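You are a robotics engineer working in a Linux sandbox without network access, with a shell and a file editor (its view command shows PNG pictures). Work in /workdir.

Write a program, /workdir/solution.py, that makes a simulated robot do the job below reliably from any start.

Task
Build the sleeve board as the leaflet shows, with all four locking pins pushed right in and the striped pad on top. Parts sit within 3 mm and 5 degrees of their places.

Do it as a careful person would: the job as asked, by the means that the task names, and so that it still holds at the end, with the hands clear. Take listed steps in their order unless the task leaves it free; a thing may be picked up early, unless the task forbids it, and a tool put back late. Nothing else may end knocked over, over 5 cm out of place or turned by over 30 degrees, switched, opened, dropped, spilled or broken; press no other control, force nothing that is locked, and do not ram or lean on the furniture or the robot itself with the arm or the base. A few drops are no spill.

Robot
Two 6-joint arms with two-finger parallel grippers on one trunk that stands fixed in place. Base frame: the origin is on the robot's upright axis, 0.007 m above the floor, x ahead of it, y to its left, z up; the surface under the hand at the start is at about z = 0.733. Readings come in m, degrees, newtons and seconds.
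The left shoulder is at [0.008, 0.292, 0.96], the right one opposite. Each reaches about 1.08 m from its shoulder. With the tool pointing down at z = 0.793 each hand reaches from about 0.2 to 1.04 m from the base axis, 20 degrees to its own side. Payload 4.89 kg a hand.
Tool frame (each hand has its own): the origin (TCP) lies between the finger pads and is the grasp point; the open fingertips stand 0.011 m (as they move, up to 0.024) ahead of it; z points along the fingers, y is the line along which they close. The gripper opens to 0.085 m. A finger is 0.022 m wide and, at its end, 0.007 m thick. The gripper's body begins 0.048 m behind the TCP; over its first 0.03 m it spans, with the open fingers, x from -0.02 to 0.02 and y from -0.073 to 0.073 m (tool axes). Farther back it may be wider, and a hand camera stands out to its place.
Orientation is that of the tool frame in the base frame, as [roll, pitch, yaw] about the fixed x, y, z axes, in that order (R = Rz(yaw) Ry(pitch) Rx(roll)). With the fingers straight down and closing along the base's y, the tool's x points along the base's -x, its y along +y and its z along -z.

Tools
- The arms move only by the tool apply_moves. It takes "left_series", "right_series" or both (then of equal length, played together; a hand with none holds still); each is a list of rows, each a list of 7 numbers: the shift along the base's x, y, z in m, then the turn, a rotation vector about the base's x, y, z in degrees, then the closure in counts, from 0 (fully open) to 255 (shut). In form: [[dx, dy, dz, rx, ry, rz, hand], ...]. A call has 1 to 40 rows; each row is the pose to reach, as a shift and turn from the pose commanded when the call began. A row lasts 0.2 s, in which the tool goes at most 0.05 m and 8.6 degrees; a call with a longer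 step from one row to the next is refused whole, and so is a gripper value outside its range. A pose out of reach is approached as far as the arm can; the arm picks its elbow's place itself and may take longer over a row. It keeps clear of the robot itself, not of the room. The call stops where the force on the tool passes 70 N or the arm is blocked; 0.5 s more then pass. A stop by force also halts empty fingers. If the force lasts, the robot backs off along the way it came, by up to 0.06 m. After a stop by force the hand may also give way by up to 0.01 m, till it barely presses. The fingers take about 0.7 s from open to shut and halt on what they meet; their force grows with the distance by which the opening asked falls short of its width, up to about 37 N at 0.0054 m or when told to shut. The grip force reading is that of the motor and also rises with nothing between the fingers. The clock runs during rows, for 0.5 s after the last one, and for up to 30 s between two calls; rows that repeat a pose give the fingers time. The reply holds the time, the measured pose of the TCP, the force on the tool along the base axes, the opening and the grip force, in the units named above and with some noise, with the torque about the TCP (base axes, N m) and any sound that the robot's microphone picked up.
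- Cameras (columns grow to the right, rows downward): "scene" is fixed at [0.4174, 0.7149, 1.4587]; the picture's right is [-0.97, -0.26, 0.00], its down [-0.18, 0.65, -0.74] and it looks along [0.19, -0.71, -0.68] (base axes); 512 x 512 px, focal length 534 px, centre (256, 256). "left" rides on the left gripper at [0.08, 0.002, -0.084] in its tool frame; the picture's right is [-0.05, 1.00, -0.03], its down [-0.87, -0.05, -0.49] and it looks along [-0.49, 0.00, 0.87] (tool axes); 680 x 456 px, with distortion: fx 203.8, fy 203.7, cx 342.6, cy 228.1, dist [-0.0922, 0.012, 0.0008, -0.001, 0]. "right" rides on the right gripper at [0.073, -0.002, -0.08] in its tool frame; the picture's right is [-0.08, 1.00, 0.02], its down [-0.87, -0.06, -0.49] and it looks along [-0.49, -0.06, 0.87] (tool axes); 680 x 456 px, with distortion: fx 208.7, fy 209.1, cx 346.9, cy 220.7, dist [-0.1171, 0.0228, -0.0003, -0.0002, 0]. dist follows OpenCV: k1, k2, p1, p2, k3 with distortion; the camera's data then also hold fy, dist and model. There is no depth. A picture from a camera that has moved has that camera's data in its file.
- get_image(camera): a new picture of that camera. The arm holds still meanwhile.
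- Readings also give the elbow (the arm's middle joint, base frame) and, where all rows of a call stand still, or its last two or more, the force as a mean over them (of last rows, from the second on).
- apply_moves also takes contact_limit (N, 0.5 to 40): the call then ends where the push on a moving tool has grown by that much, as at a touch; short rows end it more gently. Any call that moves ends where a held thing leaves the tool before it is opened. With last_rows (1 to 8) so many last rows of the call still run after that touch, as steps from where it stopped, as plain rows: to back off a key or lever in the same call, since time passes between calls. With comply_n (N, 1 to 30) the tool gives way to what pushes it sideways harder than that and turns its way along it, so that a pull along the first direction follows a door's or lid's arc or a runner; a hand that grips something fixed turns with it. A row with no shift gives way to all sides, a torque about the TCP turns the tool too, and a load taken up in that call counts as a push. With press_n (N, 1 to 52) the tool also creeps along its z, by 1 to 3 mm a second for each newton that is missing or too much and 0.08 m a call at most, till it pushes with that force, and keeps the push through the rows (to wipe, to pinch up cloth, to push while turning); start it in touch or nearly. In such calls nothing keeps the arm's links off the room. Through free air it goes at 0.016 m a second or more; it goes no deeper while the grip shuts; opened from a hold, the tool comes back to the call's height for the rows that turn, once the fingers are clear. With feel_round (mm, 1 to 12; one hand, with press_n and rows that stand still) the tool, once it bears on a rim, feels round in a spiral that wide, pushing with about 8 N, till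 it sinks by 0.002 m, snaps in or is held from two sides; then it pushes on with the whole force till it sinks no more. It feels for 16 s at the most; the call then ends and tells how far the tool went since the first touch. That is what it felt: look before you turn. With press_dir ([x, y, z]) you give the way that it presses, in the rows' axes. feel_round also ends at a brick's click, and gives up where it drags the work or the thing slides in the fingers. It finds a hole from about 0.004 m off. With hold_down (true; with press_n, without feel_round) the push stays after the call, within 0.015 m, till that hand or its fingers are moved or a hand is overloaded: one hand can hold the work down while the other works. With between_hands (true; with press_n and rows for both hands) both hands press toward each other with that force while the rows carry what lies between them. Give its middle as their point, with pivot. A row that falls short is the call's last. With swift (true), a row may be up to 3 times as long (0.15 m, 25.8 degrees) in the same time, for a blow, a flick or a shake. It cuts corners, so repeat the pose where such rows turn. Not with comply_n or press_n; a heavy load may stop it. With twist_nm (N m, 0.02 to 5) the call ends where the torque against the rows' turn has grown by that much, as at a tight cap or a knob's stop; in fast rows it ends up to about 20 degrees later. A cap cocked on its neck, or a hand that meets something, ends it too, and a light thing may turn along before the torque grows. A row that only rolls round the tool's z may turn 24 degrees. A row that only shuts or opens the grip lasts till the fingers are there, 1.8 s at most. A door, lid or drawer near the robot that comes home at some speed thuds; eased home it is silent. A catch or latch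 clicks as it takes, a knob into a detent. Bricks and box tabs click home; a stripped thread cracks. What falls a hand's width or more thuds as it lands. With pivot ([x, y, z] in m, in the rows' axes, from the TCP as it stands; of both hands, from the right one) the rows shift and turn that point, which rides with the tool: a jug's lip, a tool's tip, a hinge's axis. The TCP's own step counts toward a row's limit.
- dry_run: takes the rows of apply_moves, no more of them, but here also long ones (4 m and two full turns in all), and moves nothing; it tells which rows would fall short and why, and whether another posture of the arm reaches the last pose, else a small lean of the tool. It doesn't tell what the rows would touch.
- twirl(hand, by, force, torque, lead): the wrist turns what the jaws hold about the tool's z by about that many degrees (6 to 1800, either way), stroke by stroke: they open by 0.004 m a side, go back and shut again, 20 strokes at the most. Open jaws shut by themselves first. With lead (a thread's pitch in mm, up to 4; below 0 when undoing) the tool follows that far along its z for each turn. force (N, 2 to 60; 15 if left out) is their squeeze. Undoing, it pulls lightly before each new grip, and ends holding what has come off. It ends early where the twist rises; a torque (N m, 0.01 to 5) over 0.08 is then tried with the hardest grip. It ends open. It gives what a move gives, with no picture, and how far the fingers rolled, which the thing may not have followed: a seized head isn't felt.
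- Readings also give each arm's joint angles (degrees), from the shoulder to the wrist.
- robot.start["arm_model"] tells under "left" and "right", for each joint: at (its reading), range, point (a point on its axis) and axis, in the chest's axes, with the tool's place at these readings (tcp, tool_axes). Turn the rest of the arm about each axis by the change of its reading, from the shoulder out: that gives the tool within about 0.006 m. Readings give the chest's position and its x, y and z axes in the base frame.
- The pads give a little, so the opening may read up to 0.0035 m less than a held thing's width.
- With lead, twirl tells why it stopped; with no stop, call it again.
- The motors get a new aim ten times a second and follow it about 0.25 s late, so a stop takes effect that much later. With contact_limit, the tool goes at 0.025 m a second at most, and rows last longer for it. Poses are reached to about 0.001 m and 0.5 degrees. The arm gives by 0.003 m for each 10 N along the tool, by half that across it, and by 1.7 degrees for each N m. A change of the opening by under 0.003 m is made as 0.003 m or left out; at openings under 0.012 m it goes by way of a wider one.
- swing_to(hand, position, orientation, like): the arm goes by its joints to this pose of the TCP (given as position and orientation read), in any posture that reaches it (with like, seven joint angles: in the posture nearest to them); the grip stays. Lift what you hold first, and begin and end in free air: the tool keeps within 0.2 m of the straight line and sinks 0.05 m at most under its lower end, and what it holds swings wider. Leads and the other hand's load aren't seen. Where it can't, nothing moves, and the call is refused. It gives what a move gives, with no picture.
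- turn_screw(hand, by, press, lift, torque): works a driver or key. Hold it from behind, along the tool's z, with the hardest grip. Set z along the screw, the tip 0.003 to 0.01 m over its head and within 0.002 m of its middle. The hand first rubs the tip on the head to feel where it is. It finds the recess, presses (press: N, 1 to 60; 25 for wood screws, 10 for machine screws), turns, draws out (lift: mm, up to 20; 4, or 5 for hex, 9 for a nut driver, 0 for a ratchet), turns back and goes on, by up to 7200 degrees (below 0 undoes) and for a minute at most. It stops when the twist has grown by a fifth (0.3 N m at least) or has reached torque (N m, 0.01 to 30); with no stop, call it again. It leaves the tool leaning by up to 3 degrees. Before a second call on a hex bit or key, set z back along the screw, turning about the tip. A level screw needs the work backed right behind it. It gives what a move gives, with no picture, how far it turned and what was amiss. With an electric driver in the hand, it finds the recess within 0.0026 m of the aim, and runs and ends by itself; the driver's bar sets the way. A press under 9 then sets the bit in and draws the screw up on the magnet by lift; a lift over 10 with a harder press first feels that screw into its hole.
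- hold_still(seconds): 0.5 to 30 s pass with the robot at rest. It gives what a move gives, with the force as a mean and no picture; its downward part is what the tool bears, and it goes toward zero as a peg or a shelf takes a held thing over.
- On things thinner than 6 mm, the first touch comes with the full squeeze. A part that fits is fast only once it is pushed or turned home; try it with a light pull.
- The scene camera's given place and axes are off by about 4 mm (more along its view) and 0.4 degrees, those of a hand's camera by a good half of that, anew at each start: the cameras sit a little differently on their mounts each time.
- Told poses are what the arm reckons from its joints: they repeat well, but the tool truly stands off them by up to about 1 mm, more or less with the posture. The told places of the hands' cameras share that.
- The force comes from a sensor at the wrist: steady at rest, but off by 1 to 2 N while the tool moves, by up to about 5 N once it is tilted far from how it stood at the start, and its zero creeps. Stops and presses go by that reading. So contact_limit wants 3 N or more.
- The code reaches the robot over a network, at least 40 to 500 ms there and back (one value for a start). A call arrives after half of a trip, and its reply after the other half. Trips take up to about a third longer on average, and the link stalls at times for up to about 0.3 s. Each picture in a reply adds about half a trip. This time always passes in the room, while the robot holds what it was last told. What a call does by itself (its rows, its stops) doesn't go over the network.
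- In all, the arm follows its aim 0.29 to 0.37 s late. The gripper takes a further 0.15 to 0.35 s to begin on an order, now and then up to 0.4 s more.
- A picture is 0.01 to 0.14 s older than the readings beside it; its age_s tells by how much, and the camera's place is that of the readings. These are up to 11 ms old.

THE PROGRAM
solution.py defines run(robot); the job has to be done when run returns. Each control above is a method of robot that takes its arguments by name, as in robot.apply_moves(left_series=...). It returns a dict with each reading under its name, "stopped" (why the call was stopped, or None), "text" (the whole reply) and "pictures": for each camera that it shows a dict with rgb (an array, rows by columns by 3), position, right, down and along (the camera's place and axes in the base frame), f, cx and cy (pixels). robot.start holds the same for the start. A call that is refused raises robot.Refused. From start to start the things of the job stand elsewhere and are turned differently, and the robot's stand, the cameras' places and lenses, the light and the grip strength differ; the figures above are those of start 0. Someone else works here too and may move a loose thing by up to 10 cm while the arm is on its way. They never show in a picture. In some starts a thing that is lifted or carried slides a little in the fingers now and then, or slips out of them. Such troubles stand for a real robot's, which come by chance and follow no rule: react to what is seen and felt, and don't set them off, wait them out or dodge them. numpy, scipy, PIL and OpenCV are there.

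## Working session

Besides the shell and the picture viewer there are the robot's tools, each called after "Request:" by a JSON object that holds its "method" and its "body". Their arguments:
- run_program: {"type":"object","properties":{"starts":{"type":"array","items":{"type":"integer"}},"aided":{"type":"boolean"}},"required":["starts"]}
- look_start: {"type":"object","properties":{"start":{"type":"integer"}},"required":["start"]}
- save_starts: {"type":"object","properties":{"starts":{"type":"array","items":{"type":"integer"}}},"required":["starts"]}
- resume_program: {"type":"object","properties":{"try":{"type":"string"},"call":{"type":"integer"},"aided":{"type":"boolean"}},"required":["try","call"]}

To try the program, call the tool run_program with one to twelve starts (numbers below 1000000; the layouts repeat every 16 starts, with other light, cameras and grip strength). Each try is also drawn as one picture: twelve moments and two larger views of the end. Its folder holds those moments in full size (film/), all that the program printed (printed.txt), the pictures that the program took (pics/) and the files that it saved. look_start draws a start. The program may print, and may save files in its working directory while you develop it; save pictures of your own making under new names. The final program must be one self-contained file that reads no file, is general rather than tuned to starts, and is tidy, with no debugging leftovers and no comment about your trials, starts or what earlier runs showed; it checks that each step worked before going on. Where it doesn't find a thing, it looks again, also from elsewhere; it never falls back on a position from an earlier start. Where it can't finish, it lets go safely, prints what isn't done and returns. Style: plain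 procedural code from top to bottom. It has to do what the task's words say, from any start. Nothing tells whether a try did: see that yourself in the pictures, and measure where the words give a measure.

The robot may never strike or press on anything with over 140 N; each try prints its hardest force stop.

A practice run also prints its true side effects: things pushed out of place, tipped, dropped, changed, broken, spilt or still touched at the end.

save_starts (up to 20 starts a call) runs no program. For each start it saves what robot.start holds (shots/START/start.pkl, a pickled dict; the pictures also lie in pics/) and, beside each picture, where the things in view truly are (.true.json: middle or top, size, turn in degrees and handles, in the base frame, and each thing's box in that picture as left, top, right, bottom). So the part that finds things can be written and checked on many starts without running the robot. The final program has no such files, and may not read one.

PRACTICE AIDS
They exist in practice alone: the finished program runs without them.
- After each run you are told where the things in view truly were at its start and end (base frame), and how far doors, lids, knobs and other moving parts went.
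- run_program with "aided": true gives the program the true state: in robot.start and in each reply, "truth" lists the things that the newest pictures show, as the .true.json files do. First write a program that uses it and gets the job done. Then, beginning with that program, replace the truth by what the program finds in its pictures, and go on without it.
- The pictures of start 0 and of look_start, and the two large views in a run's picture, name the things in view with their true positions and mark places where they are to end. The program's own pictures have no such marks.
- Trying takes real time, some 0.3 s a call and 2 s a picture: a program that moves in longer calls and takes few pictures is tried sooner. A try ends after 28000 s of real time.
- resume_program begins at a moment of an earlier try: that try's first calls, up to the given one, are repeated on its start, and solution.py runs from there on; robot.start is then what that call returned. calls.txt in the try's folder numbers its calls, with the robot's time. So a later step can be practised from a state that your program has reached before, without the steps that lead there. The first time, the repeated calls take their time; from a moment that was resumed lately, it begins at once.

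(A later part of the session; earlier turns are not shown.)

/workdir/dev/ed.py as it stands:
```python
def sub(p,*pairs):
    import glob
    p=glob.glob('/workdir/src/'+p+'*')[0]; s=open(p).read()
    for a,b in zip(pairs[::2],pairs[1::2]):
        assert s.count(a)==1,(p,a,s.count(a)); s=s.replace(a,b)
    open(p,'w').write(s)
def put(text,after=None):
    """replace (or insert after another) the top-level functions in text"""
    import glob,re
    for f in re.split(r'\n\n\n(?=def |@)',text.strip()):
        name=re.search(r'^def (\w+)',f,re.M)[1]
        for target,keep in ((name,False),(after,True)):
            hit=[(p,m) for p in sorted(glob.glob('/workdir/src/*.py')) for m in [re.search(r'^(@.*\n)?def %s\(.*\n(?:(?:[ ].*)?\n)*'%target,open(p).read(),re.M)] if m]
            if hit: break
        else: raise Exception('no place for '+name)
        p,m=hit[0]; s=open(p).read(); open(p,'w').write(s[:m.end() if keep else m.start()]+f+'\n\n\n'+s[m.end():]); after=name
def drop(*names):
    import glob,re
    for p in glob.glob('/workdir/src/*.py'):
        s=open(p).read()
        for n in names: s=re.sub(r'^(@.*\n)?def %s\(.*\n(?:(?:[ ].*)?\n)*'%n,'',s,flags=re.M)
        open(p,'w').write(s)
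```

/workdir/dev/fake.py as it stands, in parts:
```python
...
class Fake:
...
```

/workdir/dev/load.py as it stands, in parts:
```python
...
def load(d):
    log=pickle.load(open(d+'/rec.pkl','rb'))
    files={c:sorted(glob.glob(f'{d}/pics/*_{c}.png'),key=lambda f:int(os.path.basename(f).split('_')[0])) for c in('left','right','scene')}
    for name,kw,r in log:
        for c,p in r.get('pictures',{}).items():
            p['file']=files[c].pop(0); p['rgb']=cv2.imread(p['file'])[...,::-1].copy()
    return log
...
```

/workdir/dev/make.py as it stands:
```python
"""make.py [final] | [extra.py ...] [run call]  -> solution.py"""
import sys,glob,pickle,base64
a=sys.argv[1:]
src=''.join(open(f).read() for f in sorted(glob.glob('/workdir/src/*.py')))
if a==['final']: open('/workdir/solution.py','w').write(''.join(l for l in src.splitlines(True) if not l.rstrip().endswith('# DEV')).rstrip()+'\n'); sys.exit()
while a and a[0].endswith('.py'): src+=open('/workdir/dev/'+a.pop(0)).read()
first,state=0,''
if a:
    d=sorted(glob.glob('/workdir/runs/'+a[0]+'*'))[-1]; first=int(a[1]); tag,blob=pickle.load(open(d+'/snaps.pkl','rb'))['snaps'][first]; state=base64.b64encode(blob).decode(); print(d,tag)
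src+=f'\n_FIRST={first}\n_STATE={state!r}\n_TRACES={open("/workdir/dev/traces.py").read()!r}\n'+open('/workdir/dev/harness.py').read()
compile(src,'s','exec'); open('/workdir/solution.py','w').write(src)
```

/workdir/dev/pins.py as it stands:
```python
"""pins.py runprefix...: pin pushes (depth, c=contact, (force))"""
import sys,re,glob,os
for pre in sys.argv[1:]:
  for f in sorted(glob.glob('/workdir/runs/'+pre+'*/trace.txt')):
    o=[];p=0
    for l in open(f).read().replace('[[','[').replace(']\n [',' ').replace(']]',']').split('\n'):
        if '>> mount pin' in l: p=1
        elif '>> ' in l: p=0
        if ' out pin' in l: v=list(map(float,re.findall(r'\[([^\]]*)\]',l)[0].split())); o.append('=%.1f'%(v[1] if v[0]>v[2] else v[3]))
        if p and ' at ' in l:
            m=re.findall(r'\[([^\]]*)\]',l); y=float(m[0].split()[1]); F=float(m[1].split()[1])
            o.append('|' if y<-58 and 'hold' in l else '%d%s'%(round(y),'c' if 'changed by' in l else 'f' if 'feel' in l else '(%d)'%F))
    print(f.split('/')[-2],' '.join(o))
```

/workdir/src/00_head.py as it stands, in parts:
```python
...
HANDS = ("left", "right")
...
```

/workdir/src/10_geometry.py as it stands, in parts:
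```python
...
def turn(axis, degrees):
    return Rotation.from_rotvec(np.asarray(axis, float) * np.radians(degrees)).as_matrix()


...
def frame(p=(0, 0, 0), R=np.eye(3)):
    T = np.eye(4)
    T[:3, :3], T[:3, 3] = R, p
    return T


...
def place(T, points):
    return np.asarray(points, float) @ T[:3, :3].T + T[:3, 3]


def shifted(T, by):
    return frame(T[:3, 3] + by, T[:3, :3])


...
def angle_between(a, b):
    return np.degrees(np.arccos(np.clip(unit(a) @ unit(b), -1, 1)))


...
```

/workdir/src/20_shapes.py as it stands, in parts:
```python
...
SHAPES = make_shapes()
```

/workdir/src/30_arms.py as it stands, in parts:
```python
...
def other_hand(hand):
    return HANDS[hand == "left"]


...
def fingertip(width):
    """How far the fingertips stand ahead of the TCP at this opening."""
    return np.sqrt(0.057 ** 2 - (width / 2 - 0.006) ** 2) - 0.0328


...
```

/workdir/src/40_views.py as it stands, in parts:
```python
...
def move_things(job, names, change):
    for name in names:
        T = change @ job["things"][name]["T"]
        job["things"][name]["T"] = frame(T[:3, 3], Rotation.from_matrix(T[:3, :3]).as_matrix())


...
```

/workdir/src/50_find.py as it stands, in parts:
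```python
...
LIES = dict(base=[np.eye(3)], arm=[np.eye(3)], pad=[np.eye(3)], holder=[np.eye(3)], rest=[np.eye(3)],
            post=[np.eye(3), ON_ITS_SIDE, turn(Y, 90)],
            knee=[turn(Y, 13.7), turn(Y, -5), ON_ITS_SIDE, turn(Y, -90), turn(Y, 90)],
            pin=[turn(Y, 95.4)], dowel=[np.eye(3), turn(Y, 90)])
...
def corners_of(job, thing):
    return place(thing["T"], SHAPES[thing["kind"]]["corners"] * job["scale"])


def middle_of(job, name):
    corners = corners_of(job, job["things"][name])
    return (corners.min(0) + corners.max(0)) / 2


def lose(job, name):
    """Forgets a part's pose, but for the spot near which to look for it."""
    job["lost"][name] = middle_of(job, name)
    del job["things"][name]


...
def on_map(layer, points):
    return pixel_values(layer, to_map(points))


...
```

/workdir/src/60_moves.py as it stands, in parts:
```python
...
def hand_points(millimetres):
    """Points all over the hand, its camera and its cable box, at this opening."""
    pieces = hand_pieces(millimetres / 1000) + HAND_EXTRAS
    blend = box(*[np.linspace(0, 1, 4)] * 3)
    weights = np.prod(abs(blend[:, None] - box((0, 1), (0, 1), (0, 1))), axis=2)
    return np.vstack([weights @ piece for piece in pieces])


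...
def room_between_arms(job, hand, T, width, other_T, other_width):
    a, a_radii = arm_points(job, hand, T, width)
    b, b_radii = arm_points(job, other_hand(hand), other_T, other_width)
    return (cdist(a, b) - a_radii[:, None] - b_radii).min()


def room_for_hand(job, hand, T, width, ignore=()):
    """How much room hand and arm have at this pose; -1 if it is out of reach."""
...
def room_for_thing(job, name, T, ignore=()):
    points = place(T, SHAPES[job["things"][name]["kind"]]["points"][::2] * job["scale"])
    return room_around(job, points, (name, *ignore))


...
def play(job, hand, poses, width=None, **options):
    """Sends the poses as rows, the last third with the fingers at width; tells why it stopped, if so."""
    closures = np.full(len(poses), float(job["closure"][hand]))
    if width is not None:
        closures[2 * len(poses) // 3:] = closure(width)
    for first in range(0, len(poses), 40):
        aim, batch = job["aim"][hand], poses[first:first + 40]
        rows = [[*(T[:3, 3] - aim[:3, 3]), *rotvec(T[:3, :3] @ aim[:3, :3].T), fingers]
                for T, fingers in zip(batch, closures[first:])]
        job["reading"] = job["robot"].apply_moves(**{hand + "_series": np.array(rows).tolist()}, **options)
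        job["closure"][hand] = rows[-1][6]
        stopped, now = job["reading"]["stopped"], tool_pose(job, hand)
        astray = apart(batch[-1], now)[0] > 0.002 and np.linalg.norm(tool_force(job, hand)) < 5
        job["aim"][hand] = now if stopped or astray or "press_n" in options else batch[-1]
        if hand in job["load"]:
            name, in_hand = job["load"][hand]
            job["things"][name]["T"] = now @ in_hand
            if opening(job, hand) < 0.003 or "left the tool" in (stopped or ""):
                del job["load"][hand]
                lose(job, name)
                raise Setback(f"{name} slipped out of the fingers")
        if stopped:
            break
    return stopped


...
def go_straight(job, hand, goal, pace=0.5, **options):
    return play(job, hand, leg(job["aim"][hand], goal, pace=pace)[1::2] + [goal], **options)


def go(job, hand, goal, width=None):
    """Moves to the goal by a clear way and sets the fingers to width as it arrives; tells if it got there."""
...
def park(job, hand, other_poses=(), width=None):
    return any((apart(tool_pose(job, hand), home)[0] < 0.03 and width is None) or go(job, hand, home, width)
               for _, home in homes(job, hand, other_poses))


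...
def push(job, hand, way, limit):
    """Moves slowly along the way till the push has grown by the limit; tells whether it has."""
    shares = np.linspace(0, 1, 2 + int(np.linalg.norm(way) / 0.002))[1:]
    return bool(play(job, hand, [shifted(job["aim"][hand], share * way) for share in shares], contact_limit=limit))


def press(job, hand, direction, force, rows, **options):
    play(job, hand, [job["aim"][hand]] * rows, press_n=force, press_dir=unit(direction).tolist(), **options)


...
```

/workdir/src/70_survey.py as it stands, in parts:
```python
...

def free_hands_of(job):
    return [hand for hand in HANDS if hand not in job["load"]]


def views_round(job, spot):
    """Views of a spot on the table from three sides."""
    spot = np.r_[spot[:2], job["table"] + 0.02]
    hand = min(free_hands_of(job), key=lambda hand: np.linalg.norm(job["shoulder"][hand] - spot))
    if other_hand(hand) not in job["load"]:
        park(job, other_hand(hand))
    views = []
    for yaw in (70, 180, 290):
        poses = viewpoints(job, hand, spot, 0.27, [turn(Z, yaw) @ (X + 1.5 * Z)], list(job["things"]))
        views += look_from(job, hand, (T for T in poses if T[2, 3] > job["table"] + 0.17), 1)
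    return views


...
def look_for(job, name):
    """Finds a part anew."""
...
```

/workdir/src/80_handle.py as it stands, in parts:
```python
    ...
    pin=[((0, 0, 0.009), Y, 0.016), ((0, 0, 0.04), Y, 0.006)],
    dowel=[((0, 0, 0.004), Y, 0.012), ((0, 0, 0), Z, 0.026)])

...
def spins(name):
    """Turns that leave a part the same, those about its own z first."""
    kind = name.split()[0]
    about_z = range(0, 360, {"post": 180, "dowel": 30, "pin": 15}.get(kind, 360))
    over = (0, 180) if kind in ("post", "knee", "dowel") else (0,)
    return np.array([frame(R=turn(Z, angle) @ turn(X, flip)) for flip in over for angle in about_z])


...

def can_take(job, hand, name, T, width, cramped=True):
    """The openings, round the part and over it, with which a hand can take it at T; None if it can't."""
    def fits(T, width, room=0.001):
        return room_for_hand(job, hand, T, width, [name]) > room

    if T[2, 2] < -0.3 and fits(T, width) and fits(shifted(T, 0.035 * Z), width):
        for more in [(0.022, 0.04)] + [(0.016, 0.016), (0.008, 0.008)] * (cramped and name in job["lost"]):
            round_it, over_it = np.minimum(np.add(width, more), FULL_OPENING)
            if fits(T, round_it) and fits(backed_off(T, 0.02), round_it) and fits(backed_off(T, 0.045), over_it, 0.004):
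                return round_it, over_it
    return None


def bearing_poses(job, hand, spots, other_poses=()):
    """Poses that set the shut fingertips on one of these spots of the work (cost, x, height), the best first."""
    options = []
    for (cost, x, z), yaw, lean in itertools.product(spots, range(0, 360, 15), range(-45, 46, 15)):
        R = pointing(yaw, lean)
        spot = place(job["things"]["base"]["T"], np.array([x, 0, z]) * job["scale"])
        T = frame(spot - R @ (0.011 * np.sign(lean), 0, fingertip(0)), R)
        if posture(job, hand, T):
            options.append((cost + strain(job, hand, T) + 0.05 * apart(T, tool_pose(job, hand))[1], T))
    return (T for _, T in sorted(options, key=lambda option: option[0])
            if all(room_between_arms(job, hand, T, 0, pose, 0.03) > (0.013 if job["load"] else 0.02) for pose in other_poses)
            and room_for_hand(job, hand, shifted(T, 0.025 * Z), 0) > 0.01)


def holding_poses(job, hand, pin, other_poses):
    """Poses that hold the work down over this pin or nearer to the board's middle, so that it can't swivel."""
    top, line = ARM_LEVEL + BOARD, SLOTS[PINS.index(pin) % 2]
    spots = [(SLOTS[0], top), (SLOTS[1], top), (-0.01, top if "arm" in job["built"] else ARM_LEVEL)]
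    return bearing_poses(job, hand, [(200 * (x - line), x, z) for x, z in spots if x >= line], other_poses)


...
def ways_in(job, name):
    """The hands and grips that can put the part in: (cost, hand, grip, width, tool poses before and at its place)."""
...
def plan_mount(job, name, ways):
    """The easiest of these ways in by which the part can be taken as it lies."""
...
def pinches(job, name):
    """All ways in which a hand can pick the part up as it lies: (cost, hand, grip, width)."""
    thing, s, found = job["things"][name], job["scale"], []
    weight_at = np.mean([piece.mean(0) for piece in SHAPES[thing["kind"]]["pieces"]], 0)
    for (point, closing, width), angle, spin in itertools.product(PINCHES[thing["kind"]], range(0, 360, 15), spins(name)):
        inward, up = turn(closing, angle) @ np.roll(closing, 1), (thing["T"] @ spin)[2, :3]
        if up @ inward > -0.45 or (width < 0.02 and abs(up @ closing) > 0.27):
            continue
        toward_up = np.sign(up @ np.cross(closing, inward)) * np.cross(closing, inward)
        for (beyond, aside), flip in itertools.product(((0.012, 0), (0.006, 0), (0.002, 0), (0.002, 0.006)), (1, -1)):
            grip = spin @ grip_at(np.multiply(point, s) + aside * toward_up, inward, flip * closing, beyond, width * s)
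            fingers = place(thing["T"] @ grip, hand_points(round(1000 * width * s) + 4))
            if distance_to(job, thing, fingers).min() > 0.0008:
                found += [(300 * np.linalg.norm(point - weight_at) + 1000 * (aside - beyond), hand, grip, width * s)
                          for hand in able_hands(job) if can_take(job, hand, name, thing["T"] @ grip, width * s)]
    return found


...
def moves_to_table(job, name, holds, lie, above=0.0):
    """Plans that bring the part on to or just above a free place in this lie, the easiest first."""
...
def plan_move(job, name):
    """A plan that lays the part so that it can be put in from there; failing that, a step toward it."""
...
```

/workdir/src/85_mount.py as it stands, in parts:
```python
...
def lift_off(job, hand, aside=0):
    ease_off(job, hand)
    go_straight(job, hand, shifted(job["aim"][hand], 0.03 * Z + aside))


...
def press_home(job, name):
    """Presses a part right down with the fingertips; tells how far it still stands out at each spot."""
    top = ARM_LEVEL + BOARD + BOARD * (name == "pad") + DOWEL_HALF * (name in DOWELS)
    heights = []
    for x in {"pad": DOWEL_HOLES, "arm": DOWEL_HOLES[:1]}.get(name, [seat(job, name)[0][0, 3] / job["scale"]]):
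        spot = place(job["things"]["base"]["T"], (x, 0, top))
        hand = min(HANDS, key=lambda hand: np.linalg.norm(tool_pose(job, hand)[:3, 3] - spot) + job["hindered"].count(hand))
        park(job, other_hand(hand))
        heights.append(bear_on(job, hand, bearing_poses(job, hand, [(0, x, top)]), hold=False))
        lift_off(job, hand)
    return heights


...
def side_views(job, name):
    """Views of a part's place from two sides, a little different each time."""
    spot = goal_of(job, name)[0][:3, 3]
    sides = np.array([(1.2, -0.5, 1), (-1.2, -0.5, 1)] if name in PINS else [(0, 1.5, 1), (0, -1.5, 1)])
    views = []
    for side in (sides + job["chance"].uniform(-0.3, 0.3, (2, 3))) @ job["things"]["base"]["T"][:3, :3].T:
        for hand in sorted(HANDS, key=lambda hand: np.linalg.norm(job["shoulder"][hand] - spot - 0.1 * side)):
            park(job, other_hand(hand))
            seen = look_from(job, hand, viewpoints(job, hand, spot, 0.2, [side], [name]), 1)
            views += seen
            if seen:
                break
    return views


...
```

```bash
cd /workdir/dev; export OPENBLAS_NUM_THREADS=1; python3 - <<'E'
from fake import *
import collections
snaps,notes_=pickle.load(open('/tmp/f3_11_2.pkl','rb'))
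for i in range(-10,0):
    n,k,job,kept_=snaps[i]; T=job['things'].get(n,kept_.get(n))['T']; print(i,n,notes_[k:k+2],T[:3,3],T[2,2].round(2))
n,k,job,kept_=snaps[-9]
job['things'].setdefault(n,kept_.get(n)); job['robot']=Fake(job); print(n,job['setbacks'],job['scale'])
L=job['things'][n]['T']
H=pinches(job,n)
print(collections.Counter((h[1],round(h[3]*1000),round(angle_between((L@h[2])[:3,2],-Z))) for h in H))
for p in itertools.islice(moves_to_table(job,n,H,LIES['dowel'][0]),4): print(p)
E
```

```text
-10 dowel 2 ['d2:r0', 'DROP'] [ 0.68 -0.37  0.75] 1.0
-9 dowel 2 ['MOVE d2:r0', 'noside dowel 2'] [ 0.59 -0.37  0.74] 0.0
-8 dowel 2 ['MOVE d2:r0', 'MOVE d2:r0'] [ 0.62 -0.35  0.74] 0.0
-7 dowel 2 ['MOVE d2:r0', 'noside dowel 2'] [ 0.62 -0.37  0.74] 0.0
-6 dowel 2 ['MOVE d2:r0', 'DROP'] [ 0.62 -0.35  0.74] 0.0
-5 dowel 2 ['d2:r0', 'DROP'] [ 0.59 -0.37  0.74] 0.0
-4 dowel 2 ['MOVE d2:r0', 'MOVE d2:r0'] [ 0.59 -0.37  0.74] 0.0
-3 dowel 2 ['MOVE d2:r0', 'noside dowel 2'] [ 0.62 -0.37  0.74] 0.0
-2 dowel 2 ['MOVE d2:r0', 'MOVE d2:r0'] [ 0.62 -0.37  0.74] 0.0
-1 dowel 2 ['MOVE d2:r0', 'DROP'] [ 0.62 -0.37  0.74] 0.0
dowel 2 1 0.9700386977320208
Counter({('right', 25, 15): 144, ('right', 25, 0): 96, ('right', 25, 30): 48, ('right', 12, 15): 32, ('right', 12, 30): 16, ('right', 12, 0): 16})
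```

```bash
cd /workdir/dev; export OPENBLAS_NUM_THREADS=1; python3 - <<'E'
from ed import *
sub('80','(0.002, 0.006))','(0.002, 0.007))')
E
python3 - <<'E'
from fake import *
import collections
snaps,notes_=pickle.load(open('/tmp/f3_11_2.pkl','rb'))
n,k,job,kept_=snaps[-9]
job['things'].setdefault(n,kept_.get(n)); job['robot']=Fake(job)
for s in (.93,.97,1.08):
  for yaw in (0,45,90,135):
    job['scale']=s; L=job['things'][n]['T']=frame((.6,-.37,job['table']+.006*s),turn(Z,yaw)@turn(Y,90))
    t=time.time(); m=plan_mount(job,n,ways_in(job,n)); p=plan_move(job,n)
    print(s,yaw,bool(m),p['hand'],angle_between((L@p['grip'])[:3,2],-Z).round(),angle_between((p['spot']@p['grip'])[:3,2],-Z).round(),p['spot'][2,2].round(2),p['spot'][:3,3],time.time()-t)
E
```

```text
0.93 0 False right 60.0 30.0 1.0 [ 0.62 -0.37  0.74] 5.758612155914307
0.93 45 False right 0.0 0.0 0.0 [ 0.62 -0.35  0.74] 5.4181413650512695
0.93 90 False right 0.0 0.0 0.0 [ 0.62 -0.37  0.74] 7.283265590667725
0.93 135 False right 0.0 0.0 0.0 [ 0.62 -0.35  0.74] 6.273846387863159
0.97 0 False right 60.0 30.0 1.0 [ 0.62 -0.37  0.75] 10.978232145309448
0.97 45 False right 0.0 0.0 0.0 [ 0.62 -0.35  0.74] 9.947615385055542
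0.97 90 False right 0.0 0.0 0.0 [ 0.62 -0.35  0.74] 9.127230644226074
0.97 135 False right 0.0 0.0 0.0 [ 0.62 -0.35  0.74] 5.97010064125061
1.08 0 False right 45.0 45.0 1.0 [ 0.62 -0.37  0.75] 7.197663068771362
1.08 45 False right 30.0 60.0 -1.0 [ 0.62 -0.37  0.75] 5.648167848587036
1.08 90 False right 30.0 60.0 -1.0 [ 0.62 -0.37  0.75] 6.448171854019165
1.08 135 False right 45.0 45.0 -1.0 [ 0.62 -0.37  0.75] 5.601785659790039
```

```bash
cd /workdir/dev; export OPENBLAS_NUM_THREADS=1; python3 - <<'E'
from fake import *
import collections
snaps,notes_=pickle.load(open('/tmp/f3_11_2.pkl','rb'))
n,k,job,kept_=snaps[-9]
job['things'].setdefault(n,kept_.get(n)); job['robot']=Fake(job)
s=.97; yaw=45
job['scale']=s; L=job['things'][n]['T']=frame((.6,-.37,job['table']+.006*s),turn(Z,yaw)@turn(Y,90))
H=pinches(job,n)
print(collections.Counter((h[1],round(h[3]*1000),round(angle_between((L@h[2])[:3,2],-Z))) for h in H))
for p in itertools.islice(moves_to_table(job,n,H,LIES['dowel'][0]),3): print(p)
for h in H:
    if h[3]<.02 and angle_between((L@h[2])[:3,2],-Z)>29 and abs((L@h[2])[2,1])<.1:
        spin=min(spins(n),key=lambda spin:(spin@h[2])[2,2]); G=frame((.62,-.37,job['table']+.013*s))@spin@h[2]
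        print(round(h[0],1),angle_between((L@h[2])[:3,2],-Z).round(),angle_between(G[:3,2],-Z).round(),'tip',place(spin@h[2],(0,0,fingertip(h[3])))*1000,'low %.1f'%(1000*(place(G,hand_points(12))[:,2].min()-job['table'])))
E
```

```text
Counter({('right', 25, 15): 144, ('right', 25, 0): 96, ('right', 25, 30): 48, ('right', 12, 15): 32, ('right', 25, 45): 24, ('right', 12, 30): 16, ('right', 12, 0): 16, ('right', 12, 45): 8})
6.2 45.0 45.0 tip [  3.06   1.77 -10.24] low -7.4
6.2 45.0 45.0 tip [  3.06   1.77 -10.24] low -7.4
6.2 30.0 60.0 tip [  1.53   0.88 -10.94] low -7.9
6.2 30.0 60.0 tip [  1.53   0.88 -10.94] low -46.2
6.2 30.0 60.0 tip [  1.53   0.88 -10.94] low -7.9
6.2 30.0 60.0 tip [  1.53   0.88 -10.94] low -46.2
6.2 30.0 60.0 tip [ 1.53  0.88 -3.18] low -38.5
6.2 30.0 60.0 tip [ 1.53  0.88 -3.18] low -0.1
6.2 30.0 60.0 tip [ 1.53  0.88 -3.18] low -38.5
6.2 30.0 60.0 tip [ 1.53  0.88 -3.18] low -0.1
6.2 45.0 45.0 tip [ 3.06  1.77 -2.48] low 0.4
6.2 45.0 45.0 tip [ 3.06  1.77 -2.48] low 0.4
6.2 45.0 45.0 tip [ 3.06  1.77 -2.48] low 0.4
6.2 45.0 45.0 tip [ 3.06  1.77 -2.48] low 0.4
6.2 30.0 60.0 tip [ 1.53  0.88 -3.18] low -0.1
6.2 30.0 60.0 tip [ 1.53  0.88 -3.18] low -38.5
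6.2 30.0 60.0 tip [ 1.53  0.88 -3.18] low -0.1
6.2 30.0 60.0 tip [ 1.53  0.88 -3.18] low -38.5
6.2 30.0 60.0 tip [  1.53   0.88 -10.94] low -46.2
6.2 30.0 60.0 tip [  1.53   0.88 -10.94] low -7.9
6.2 30.0 60.0 tip [  1.53   0.88 -10.94] low -46.2
6.2 30.0 60.0 tip [  1.53   0.88 -10.94] low -7.9
6.2 45.0 45.0 tip [  3.06   1.77 -10.24] low -7.4
6.2 45.0 45.0 tip [  3.06   1.77 -10.24] low -7.4
```

```bash
cd /workdir/dev; export OPENBLAS_NUM_THREADS=1; python3 - <<'E'
from ed import *
sub('80','dowel=[((0, 0, 0.004), Y, 0.012)','dowel=[((0, 0, 0.006), Y, 0.012)')
E
python3 - <<'E'
from fake import *
import collections
snaps,notes_=pickle.load(open('/tmp/f3_11_2.pkl','rb'))
n,k,job,kept_=snaps[-9]
job['things'].setdefault(n,kept_.get(n)); job['robot']=Fake(job)
for s in (.93,.97,1.08):
  for yaw in (0,45,90,135):
    job['scale']=s; L=job['things'][n]['T']=frame((.6,-.37,job['table']+.006*s),turn(Z,yaw)@turn(Y,90))
    t=time.time(); m=plan_mount(job,n,ways_in(job,n)); p=plan_move(job,n)
    print(s,yaw,bool(m),p['hand'],angle_between((L@p['grip'])[:3,2],-Z).round(),angle_between((p['spot']@p['grip'])[:3,2],-Z).round(),p['spot'][2,2].round(2),p['spot'][:3,3],time.time()-t)
E
```

```text
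0.93 0 False right 45.0 45.0 1.0 [ 0.62 -0.37  0.74] 8.062659740447998
0.93 45 False right 45.0 45.0 -1.0 [ 0.62 -0.37  0.74] 7.150351524353027
0.93 90 False right 30.0 60.0 -1.0 [ 0.62 -0.37  0.74] 7.347508430480957
0.93 135 False right 45.0 45.0 -1.0 [ 0.62 -0.37  0.74] 7.233727216720581
0.97 0 False right 45.0 45.0 1.0 [ 0.62 -0.37  0.75] 13.130871295928955
0.97 45 False right 45.0 45.0 1.0 [ 0.62 -0.37  0.75] 7.216705322265625
0.97 90 False right 30.0 60.0 -1.0 [ 0.62 -0.37  0.75] 6.007386684417725
0.97 135 False right 45.0 45.0 -1.0 [ 0.62 -0.37  0.75] 6.004969120025635
1.08 0 False right 45.0 45.0 1.0 [ 0.62 -0.37  0.75] 6.650925397872925
1.08 45 False right 45.0 45.0 -1.0 [ 0.62 -0.37  0.75] 5.898412227630615
1.08 90 False right 30.0 60.0 -1.0 [ 0.62 -0.37  0.75] 6.736284017562866
1.08 135 False right 45.0 45.0 -1.0 [ 0.62 -0.37  0.75] 5.998283624649048
```

```bash
cd /workdir/dev; export OPENBLAS_NUM_THREADS=1; python3 - <<'E'
from ed import *
put('''
def on_work(job, x, z):
    """A point over the base board's middle line, from its place in a kit of scale 1."""
    return place(job["things"]["base"]["T"], np.array([x, 0, z]) * job["scale"])
''',after='can_take')
sub('80','''one of these spots of the work (cost, x, height), the best first''','''one of these spots (cost, point), the best first''',
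'for (cost, x, z), yaw, lean in itertools.product(spots','for (cost, spot), yaw, lean in itertools.product(spots',
'''        spot = place(job["things"]["base"]["T"], np.array([x, 0, z]) * job["scale"])
''','',
'''    return bearing_poses(job, hand, [(200 * (x - line), x, z) for x, z in spots if x >= line], other_poses)''',
'''    spots = [(200 * (x - line), on_work(job, x, z)) for x, z in spots if x >= line]
    return bearing_poses(job, hand, spots, other_poses)''')
sub('85','''spot = place(job["things"]["base"]["T"], (x, 0, top))''','spot = on_work(job, x, top)','[(0, x, top)]','[(0, spot)]',
'''    lose(job, name)
    job["hindered"] = []
''','''    if name in job["lost"] and corners_of(job, job["things"][name])[:, 2].min() < job["table"] + 0.03:
        drag_clear(job, name)
    lose(job, name)
    job["hindered"] = []
''')
put('''
def drag_clear(job, name):
    """Draws a part toward the open table, with the shut fingertips pressed on its top."""
    lying = job["things"][name]["T"]
    body = place(lying, SHAPES[name.split()[0]]["pieces"][0] * job["scale"])
    top = np.r_[body.mean(0)[:2], body[:, 2].max()]
    shares = (0.1, 0.5, 1)

    def merit(way):
        rooms = [room_for_thing(job, name, shifted(lying, share * way)) / share for share in shares]
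        return np.minimum(rooms, 0.05).sum() + on_map(job["bare"], body + way).mean()

    way = max((0.05 * turn(Z, yaw) @ X for yaw in range(0, 360, 15)), key=merit)
    for hand in nearest_hands(job, top):
        park(job, other_hand(hand))
        poses = (T for T in bearing_poses(job, hand, [(0, top)])
                 if all(room_for_hand(job, hand, shifted(T, share * way), 0, [name]) > 0.002 for share in shares))
        if any(go(job, hand, shifted(T, 0.03 * Z), 0) for T in itertools.islice(poses, 4)):
            push(job, hand, -0.06 * Z, 6)
            press(job, hand, -Z, 15, 3)
            go_straight(job, hand, shifted(job["aim"][hand], way), pace=0.1, press_n=15, press_dir=[0, 0, -1])
            move_things(job, [name], frame(way))
            lift_off(job, hand)
            return
''',after='free_hands')
put('''
def nearest_hands(job, spot):
    return sorted(HANDS, key=lambda hand: np.linalg.norm(job["shoulder"][hand] - spot))
''',after='other_hand')
sub('85','for hand in sorted(HANDS, key=lambda hand: np.linalg.norm(job["shoulder"][hand] - spot - 0.1 * side)):','for hand in nearest_hands(job, spot + 0.1 * side):')
sub('70','''hand = min(free_hands_of(job), key=lambda hand: np.linalg.norm(job["shoulder"][hand] - spot))''','''hand = next(hand for hand in nearest_hands(job, spot) if hand not in job["load"])''')
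E
cat > exp6.py <<'E'


def resume(job):
    for n in ('knee','pad','arm'):
        a=middle_of(job,n); drag_clear(job,n); b=middle_of(job,n); lose(job,n); look_for(job,n); print(n,'wanted',(b-a)*1000,'got',(middle_of(job,n)-a)*1000)
E
cat traces.py; ./tr 029_start110 | head -12; python3 - <<'E'
import pickle
S=pickle.load(open('/workdir/runs/029_start110/snaps.pkl','rb'))['snaps']; print({k:v[0] for k,v in S.items()})
E
```

```text
for _f in ('mount','secure'): _trace(_f, True)
_CASES = []
_take_view, _refit = take_view, refit
def take_view(job, hand):
    view = _take_view(job, hand); view['call'] = _FIRST + len(REC.log) - 1; return view
def refit(job, views, group, *a, **k):
    keep = copy.deepcopy({k: job[k] for k in ('things', 'load', 'built')}); g = copy.deepcopy(group)
    r = _refit(job, views, group, *a, **k)
    _CASES.append((keep, [v.get('call') for v in views], g, job['things'][group['names'][0]]['T'], r)); return r
_refit_held, _find, _look_for = refit_held, find, look_for
def refit_held(job, views, hand):
    keep = copy.deepcopy({k: job[k] for k in ('things', 'load', 'built')}); n = job['load'][hand][0]
    g = freedom([n], tool_pose(job, hand) @ frame((0, 0, 0.012)), (0.004, 0.0003, 0.004), (0.4, 6, 0.4))
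    r = _refit_held(job, views, hand)
    _CASES.append((keep, [v.get('call') for v in views], g, job['things'][n]['T'], r)); return r
_FINDS = []
def find(job, views, name, fallen=False):
    if fallen:
        _FINDS.append((name, [v.get('call') for v in views], _zlib.compress(_pickle.dumps({k: v for k, v in job.items() if k not in ('robot', 'reading')}))))
        _pickle.dump(_FINDS, open('finds.pkl', 'wb'))
    return _find(job, views, name, fallen)
41 0.7459 1.002 {'left': ([-0.8, 0.5, 1.4, 4.4, -2.2, 1. ]), 'right': ([ 0.3, -0.3, -0.1, 3.6, 0.8, 3.8])} missing set()
41 >> mount post
41 plan left [-0. -0. -1.]
43 refit post 1 [(0.8), (0.75)] [ 0.7 -0.2 -0. ] [-0. -0. 0.1]
46 width 0.03207 0.032 [-0.5 -0.2 0.1]
51 held post 2 [75.8 63.7] [-0.8 0.5 -9.7] [0.6 0.2 0.3]
51 refit base 2 [(0.9)] [-0.1 -0.1 0. ] [-0. 0. -0.]
56 held post 2 [78.8 75.7 68.9] [ 0.3 -0. -0.3] [-0.1 0.1 -0.1]
56 refit base 2 [(0.93)] [0.1 0. 0. ] [ 0. -0. -0.]
57 at [-0.2 0.2 24.4] F [-0. -0.4 -2. ] ['contact_limit'] 
58 at [ 0.3 -0.4 0.2] F [ 0.6 -0.5 -0. ] ['contact_limit'] CONTACT
60 mount post -> None
{41: ('mount', 'post'), 60: ('secure', 'post'), 62: ('mount', 'knee'), 68: ('mount', 'knee'), 89: ('mount', 'knee'), 105: ('secure', 'knee'), 107: ('mount', 'pin 1'), 128: ('secure', 'pin 1'), 130: ('mount', 'pin 2'), 152: ('secure', 'pin 2'), 154: ('mount', 'arm'), 170: ('secure', 'arm'), 172: ('mount', 'pin 3'), 193: ('secure', 'pin 3'), 195: ('mount', 'pin 4'), 217: ('secure', 'pin 4'), 219: ('mount', 'dowel 1'), 237: ('secure', 'dowel 1'), 250: ('mount', 'dowel 2'), 267: ('secure', 'dowel 2'), 280: ('mount', 'pad'), 297: ('secure', 'pad')}
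```

```bash
cd /workdir; python3 dev/make.py exp6.py 029_start110 41
```

```text
/workdir/runs/029_start110 ('mount', 'post')
```

Request:
{"method": "resume_program", "body": {"try": "029_start110", "call": 41, "aided": true}}

```text
start 110: the program ran to its end; ended at 228 s after 38 calls; force stops 0; side effects: none; picture: runs/030_start110/film.png
truly, at the start (base frame, m): base board middle [0.671, -0.025, 0.758], turned -85.0 degrees; straight post middle [0.868, 0.291, 0.808], turned -173.0 degrees; knee post middle [0.546, 0.29, 0.762], turned 79.0 degrees; arm board middle [0.776, -0.016, 0.756], turned -86.0 degrees; locking pin middle [0.698, -0.292, 0.763], turned -83.0 degrees; locking pin middle [0.704, -0.342, 0.763], turned -83.0 degrees; locking pin middle [0.71, -0.392, 0.763], turned -83.0 degrees; locking pin middle [0.716, -0.441, 0.763], turned -83.0 degrees; dowel middle [0.875, -0.276, 0.759], turned -159.0 degrees; dowel middle [0.795, -0.459, 0.759], turned -90.0 degrees; striped pad middle [0.89, -0.043, 0.756], turned -86.0 degrees; pin rest middle [0.708, -0.367, 0.756], turned -83.0 degrees; post holder middle [0.72, 0.342, 0.759], turned -85.0 degrees
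truly, at the end (base frame, m): base board middle [0.671, -0.025, 0.758], turned -85.0 degrees; straight post middle [0.868, 0.291, 0.808], turned -173.0 degrees; knee post middle [0.56, 0.242, 0.762], turned 79.0 degrees; arm board middle [0.822, -0.003, 0.756], turned -78.0 degrees; locking pin middle [0.698, -0.292, 0.763], turned -83.0 degrees; locking pin middle [0.704, -0.342, 0.763], turned -83.0 degrees; locking pin middle [0.71, -0.392, 0.763], turned -83.0 degrees; locking pin middle [0.716, -0.441, 0.763], turned -83.0 degrees; dowel middle [0.795, -0.459, 0.759], turned -90.0 degrees; striped pad middle [0.94, -0.043, 0.756], turned -85.0 degrees; sleeve board leaflet middle [1.083, -0.023, 0.876], turned -88.0 degrees; pin rest middle [0.708, -0.367, 0.756], turned -83.0 degrees; post holder middle [0.72, 0.342, 0.759], turned -85.0 degrees
knee wanted [ 12.9 -48.3   0. ] got [ 13.9 -48.4   0. ]
pad wanted [50. -0.  0.] got [49.4  0.1  0. ]
arm wanted [48.3 12.9  0. ] got [45.  14.8  0. ]
real 154 s, cpu 56 s
```

```bash
cd /workdir; sed -i 's/^_P = .*/_P = dict(post=.35, knee=.35, pin=.2, arm=.35, dowel=.5, pad=.5)/' dev/exp5.py; python3 dev/make.py exp5.py
```

```text
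(no output)
```

Request:
{"method": "run_program", "body": {"starts": [55,57,60,131], "aided": true}}

```text
start 55: the program ran to its end; ended at 1165 s after 409 calls; force stops 0; side effects: none; picture: runs/031_start55/film.png
truly, at the start (base frame, m): base board middle [0.619, 0.041, 0.76], turned -81.0 degrees; straight post middle [0.796, 0.296, 0.814], turned 55.0 degrees; knee post middle [0.475, 0.364, 0.808], turned 101.0 degrees; arm board middle [0.842, 0.019, 0.758], turned 90.0 degrees; locking pin middle [0.729, -0.236, 0.766], turned -97.0 degrees; locking pin middle [0.723, -0.29, 0.766], turned -97.0 degrees; locking pin middle [0.716, -0.343, 0.766], turned -97.0 degrees; locking pin middle [0.71, -0.397, 0.766], turned -97.0 degrees; dowel middle [0.587, -0.225, 0.762], turned -50.0 degrees; dowel middle [0.51, -0.282, 0.762], turned 135.0 degrees; striped pad middle [0.748, 0.033, 0.758], turned 94.0 degrees; pin rest middle [0.721, -0.317, 0.758], turned -97.0 degrees; post holder middle [0.615, 0.417, 0.761], turned -81.0 degrees
truly, at the end (base frame, m): base board middle [0.62, 0.042, 0.76], turned -81.0 degrees; straight post middle [0.596, 0.196, 0.818], turned -81.0 degrees; knee post middle [0.616, 0.067, 0.818], turned -81.0 degrees; arm board middle [0.619, 0.041, 0.875], turned -81.0 degrees; locking pin middle [0.583, 0.101, 0.762], turned -81.0 degrees; locking pin middle [0.586, 0.194, 0.875], turned -82.0 degrees; locking pin middle [0.602, 0.104, 0.874], turned -81.0 degrees; locking pin middle [0.569, 0.192, 0.762], turned -80.0 degrees; striped pad middle [0.619, 0.041, 0.896], turned -81.0 degrees; post holder middle [0.615, 0.417, 0.761], turned -81.0 degrees
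pin 1 slipped out of the fingers
pin 3 slipped out of the fingers
dowel 1 slipped out of the fingers
dowel 2 slipped out of the fingers
no hand can take dowel 2
pad slipped out of the fingers
the sleeve board is built
real 1267 s, cpu 261 s

start 57: the program ran to its end; ended at 1164 s after 429 calls; force stops 0; side effects: none; picture: runs/031_start57/film.png
truly, at the start (base frame, m): base board middle [0.634, -0.066, 0.743], turned -81.0 degrees; straight post middle [0.512, 0.123, 0.797], turned -115.0 degrees; knee post middle [0.681, 0.35, 0.802], turned -105.0 degrees; arm board middle [0.738, -0.024, 0.742], turned -86.0 degrees; locking pin middle [0.512, -0.348, 0.749], turned -64.0 degrees; locking pin middle [0.535, -0.396, 0.749], turned -64.0 degrees; locking pin middle [0.559, -0.444, 0.749], turned -64.0 degrees; locking pin middle [0.582, -0.492, 0.749], turned -64.0 degrees; dowel middle [0.677, -0.357, 0.745], turned -65.0 degrees; dowel middle [0.508, -0.185, 0.745], turned 168.0 degrees; striped pad middle [0.839, -0.032, 0.742], turned -97.0 degrees; pin rest middle [0.548, -0.419, 0.742], turned -64.0 degrees; post holder middle [0.583, 0.289, 0.744], turned 64.0 degrees
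truly, at the end (base frame, m): base board middle [0.63, -0.059, 0.743], turned -80.0 degrees; straight post middle [0.604, 0.094, 0.801], turned -80.0 degrees; knee post middle [0.626, -0.033, 0.801], turned -80.0 degrees; arm board middle [0.63, -0.058, 0.857], turned -80.0 degrees; locking pin middle [0.577, 0.089, 0.746], turned -80.0 degrees; locking pin middle [0.611, 0.003, 0.857], turned -80.0 degrees; locking pin middle [0.594, 0.093, 0.856], turned 100.0 degrees; locking pin middle [0.593, 0.0, 0.745], turned 100.0 degrees; striped pad middle [0.629, -0.057, 0.878], turned -80.0 degrees; pin rest middle [0.548, -0.419, 0.742], turned -64.0 degrees; post holder middle [0.583, 0.289, 0.744], turned 64.0 degrees
pin 2 slipped out of the fingers
pin 3 slipped out of the fingers
dowel 1 slipped out of the fingers
dowel 2 slipped out of the fingers
no hand can take dowel 2
no hand can take dowel 2
no hand can take dowel 2
the sleeve board is built
real 1338 s, cpu 301 s

start 60: the program ran to its end; ended at 817 s after 311 calls; force stops 0; side effects: none; picture: runs/031_start60/film.png
truly, at the start (base frame, m): base board middle [0.591, -0.097, 0.757], turned -81.0 degrees; straight post middle [0.812, 0.181, 0.81], turned 64.0 degrees; knee post middle [0.512, 0.238, 0.804], turned 126.0 degrees; arm board middle [0.717, -0.101, 0.756], turned -93.0 degrees; locking pin middle [0.547, -0.414, 0.763], turned -117.0 degrees; locking pin middle [0.523, -0.46, 0.763], turned -117.0 degrees; locking pin middle [0.499, -0.507, 0.763], turned -118.0 degrees; locking pin middle [0.475, -0.554, 0.763], turned -117.0 degrees; dowel middle [0.825, -0.425, 0.759], turned -88.0 degrees; dowel middle [0.493, -0.315, 0.759], turned -25.0 degrees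; striped pad middle [0.794, -0.114, 0.755], turned -94.0 degrees; pin rest middle [0.512, -0.484, 0.755], turned -117.0 degrees; post holder middle [0.63, 0.279, 0.758], turned -50.0 degrees
truly, at the end (base frame, m): base board middle [0.592, -0.095, 0.757], turned -81.0 degrees; straight post middle [0.569, 0.056, 0.814], turned -82.0 degrees; knee post middle [0.588, -0.07, 0.814], turned -81.0 degrees; arm board middle [0.591, -0.094, 0.869], turned -82.0 degrees; locking pin middle [0.575, -0.034, 0.869], turned -81.0 degrees; locking pin middle [0.56, 0.054, 0.87], turned -81.0 degrees; locking pin middle [0.556, -0.037, 0.759], turned -81.0 degrees; locking pin middle [0.543, 0.052, 0.759], turned -81.0 degrees; striped pad middle [0.591, -0.094, 0.89], turned -82.0 degrees; pin rest middle [0.512, -0.485, 0.755], turned -117.0 degrees; post holder middle [0.63, 0.279, 0.758], turned -50.0 degrees
dowel 1 slipped out of the fingers
pad slipped out of the fingers
the sleeve board is built
real 994 s, cpu 184 s

start 131: the program ran to its end; ended at 1191 s after 404 calls; force stops 0; side effects: none; picture: runs/031_start131/film.png
truly, at the start (base frame, m): base board middle [0.687, -0.017, 0.752], turned -96.0 degrees; straight post middle [0.884, 0.296, 0.8], turned -71.0 degrees; knee post middle [0.565, 0.287, 0.756], turned 69.0 degrees; arm board middle [0.942, 0.052, 0.75], turned 91.0 degrees; locking pin middle [0.703, -0.318, 0.757], turned -77.0 degrees; locking pin middle [0.713, -0.364, 0.757], turned -77.0 degrees; locking pin middle [0.723, -0.411, 0.757], turned -77.0 degrees; locking pin middle [0.734, -0.457, 0.757], turned -77.0 degrees; dowel middle [0.687, -0.234, 0.753], turned 150.0 degrees; striped pad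 middle [0.833, 0.017, 0.75], turned -88.0 degrees; pin rest middle [0.719, -0.387, 0.75], turned -77.0 degrees; post holder middle [0.715, 0.387, 0.753], turned -127.0 degrees
truly, at the end (base frame, m): base board middle [0.687, -0.016, 0.752], turned -96.0 degrees; straight post middle [0.701, 0.121, 0.803], turned -96.0 degrees; knee post middle [0.689, 0.007, 0.803], turned -96.0 degrees; arm board middle [0.687, -0.016, 0.853], turned -96.0 degrees; locking pin middle [0.67, 0.043, 0.753], turned -96.0 degrees; locking pin middle [0.686, 0.041, 0.853], turned -95.0 degrees; locking pin middle [0.693, 0.121, 0.852], turned -96.0 degrees; locking pin middle [0.677, 0.123, 0.754], turned 83.0 degrees; striped pad middle [0.687, -0.016, 0.871], turned -96.0 degrees
pin 1 slipped out of the fingers
pin 4 slipped out of the fingers
pin 3 slipped out of the fingers
the left hand couldn't bear on the work
dowel 2 slipped out of the fingers
pad slipped out of the fingers
the left hand found no way
the sleeve board is built
real 1334 s, cpu 260 s
```

```bash
cd /workdir/dev; ls ../runs/031_start57 ../runs/031_start57/film | tr '\n' ' '; for s in 55 57 131; do echo == $s; ./tr 031_start$s | grep -E "SETB|FORCED|found|move|refreshed|bear .* \[[^]]* [0-9.]{1,3} *\]"; done; python3 pins.py 031
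```

```text
../runs/031_start57: calls.txt film film.png finds.pkl pics printed.txt rec.pkl snaps.pkl solution.py trace.txt  ../runs/031_start57/film: 00_0s.png 01_24s.png 02_76s.png 03_150s.png 04_189s.png 05_241s.png 06_324s.png 07_410s.png 08_538s.png 09_760s.png 10_961s.png 11_1164s.png == 55
82 FORCED DROP pin 1 9 27 height 0.1063
83 SETBACK pin 1 slipped out of the fingers
90 found pin 1 3 [ 605.7 -166.4 756.7] [-57. -0. -5.4]
105 bear right [-3.8 -1.7 50. ] -0.2531 0
163 FORCED DROP pin 3 6 29 height 0.234
164 SETBACK pin 3 slipped out of the fingers
170 found pin 3 3 [ 648.6 -259.8 756.7] [-57. 0. -5.4]
220 FORCED DROP dowel 1 11 24 height 0.2392
221 SETBACK dowel 1 slipped out of the fingers
227 found dowel 1 3 [ 577.4 -140.4 753.7] [-57.3 -0. -0. ]
227 move dowel 1 right [ 0.7 -0. -0.7] [ 600. -250. 761.3]
279 FORCED DROP dowel 2 10 20 height 0.2392
280 SETBACK dowel 2 slipped out of the fingers
287 found dowel 2 3 [576.6 -73.9 753.7] [-57.3 0. 0. ]
294 SETBACK no hand can take dowel 2
300 found dowel 2 3 [569. -69.5 753.7] [-57.3 0. 0. ]
300 move dowel 2 right [ 1. -0.3 0. ] [ 540. -230. 753.7]
314 move dowel 2 right [ 0.6 -0.4 0.7] [ 540. -230. 761.3]
366 FORCED DROP pad 3 75 height 0.2187
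367 SETBACK pad slipped out of the fingers
373 found pad 3 [754.7 31.4 758. ] [-0. 0. 57.3]
398 bear right [ 1.1 0.2 51. ] 0.3386 0
== 57
88 bear left [-5.4 1. 50. ] 0.6465 0
103 FORCED DROP pin 2 8 25 height 0.1051
104 SETBACK pin 2 slipped out of the fingers
111 found pin 2 3 [ 582.8 -314.6 739.9] [-57. -0. -5.4]
111 move pin 2 right [ 1. -0. -0.] [ 492.1 -266.1 741. ]
184 FORCED DROP pin 3 9 23 height 0.1428
185 SETBACK pin 3 slipped out of the fingers
191 found pad 3 [845.5 -27.7 741.2] [ 0. -0. 57.3]
191 refreshed pad [-3.4 1.1 -0. ] [-0. -0. -0.1]
191 found pin 3 3 [ 566.8 -190.7 739.9] [-57. -0. -5.4]
241 FORCED DROP dowel 1 10 20 height 0.2379
242 SETBACK dowel 1 slipped out of the fingers
248 found pad 3 [845.8 -28.9 741.2] [ 0. 0. 57.3]
248 refreshed pad [1.1 0.4 0. ] [0. 0. 0.4]
248 found dowel 1 3 [557.5 -81.1 736.9] [-57.3 0. -0. ]
248 move dowel 1 right [ 0.7 -0. -0.7] [ 520. -190. 744.4]
295 FORCED DROP dowel 2 9 18 height 0.2377
296 SETBACK dowel 2 slipped out of the fingers
302 found dowel 2 3 [ 676.9 -270.2 736.9] [-57.3 0. 0. ]
308 SETBACK no hand can take dowel 2
314 found dowel 2 3 [ 678.7 -268.9 736.9] [-57.3 -0. -0. ]
320 SETBACK no hand can take dowel 2
326 found dowel 2 3 [ 675. -271.1 736.9] [-57.3 -0. 0. ]
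332 SETBACK no hand can take dowel 2
338 found dowel 2 3 [ 675. -276. 736.9] [-57.3 -0. -0. ]
338 move dowel 2 right [ 0.7 -0.7 -0. ] [ 680. -350. 736.9]
352 move dowel 2 right [ 0.6 -0.4 -0.7] [ 680. -350. 744.4]
== 131
57 move knee left [ 0. -0.9 -0.5] [565.5 309.3 801.8]
97 FORCED DROP pin 1 5 27 height 0.104
98 SETBACK pin 1 slipped out of the fingers
105 found pin 1 3 [ 694.2 -401.3 755.4] [-55. 3.2 15.8]
105 move pin 4 right [ 1. -0.3 -0. ] [ 812.3 -277.4 750. ]
112 FORCED DROP pin 4 7 14 height 0.1072
113 SETBACK pin 4 slipped out of the fingers
119 found pin 4 3 [ 831. -292.5 749. ] [-57. 0. -5.4]
133 bear left [-6.9 -1.6 51. ] 0.01821 30
190 FORCED DROP pin 3 10 30 height 0.2192
191 SETBACK pin 3 slipped out of the fingers
197 found dowel 1 3 [ 690.8 -211.7 746.4] [-57.3 0. 0. ]
197 refreshed dowel 1 [22. -4.6 -6.6] [ 119.3 15.6 -119.3]
197 found pin 3 3 [ 717.2 -258.9 749. ] [-57. -0. -5.4]
209 SETBACK the left hand couldn't bear on the work
220 found rest 3 [ 720.3 -388.1 750.1] [-0. -0. 57.3]
220 refreshed rest [0.7 1.1 0. ] [ 0. 0. -0.6]
220 found pin 3 3 [ 903.4 -205.6 749. ] [-57. -0. -5.4]
263 move dowel 1 right [ 0.7 -0. -0.7] [ 820. -250. 753.]
313 FORCED DROP dowel 2 5 23 height 0.2226
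314 SETBACK dowel 2 slipped out of the fingers
321 found dowel 2 3 [ 952.3 -196.9 753. ] [-0. -0. 57.3]
359 FORCED DROP pad 8 17 height 0.2172
360 SETBACK pad slipped out of the fingers
367 found pad 3 [778.4 5.9 750.1] [-0. -0. 57.3]
369 SETBACK the left hand found no way
031_start131 | 2c =-0.2 | -1c =-0.5 | -1c =0.4 | 1c =0.2
031_start55 | 0c =-0.3 | -12c -2c =-0.4 | 0c =0.1 | -1c =0.3
031_start57 | 1c =-0.3 | -35(-4) -35(-4) -35(-4) -34(-4) 9(-26) 3(-8) =-0.3 | 2c =-0.4 | 2c =0.2
031_start60 | 0c =-0.5 | -1c =-0.6 | 0c =0.3 | -1c -1c =0.2
```

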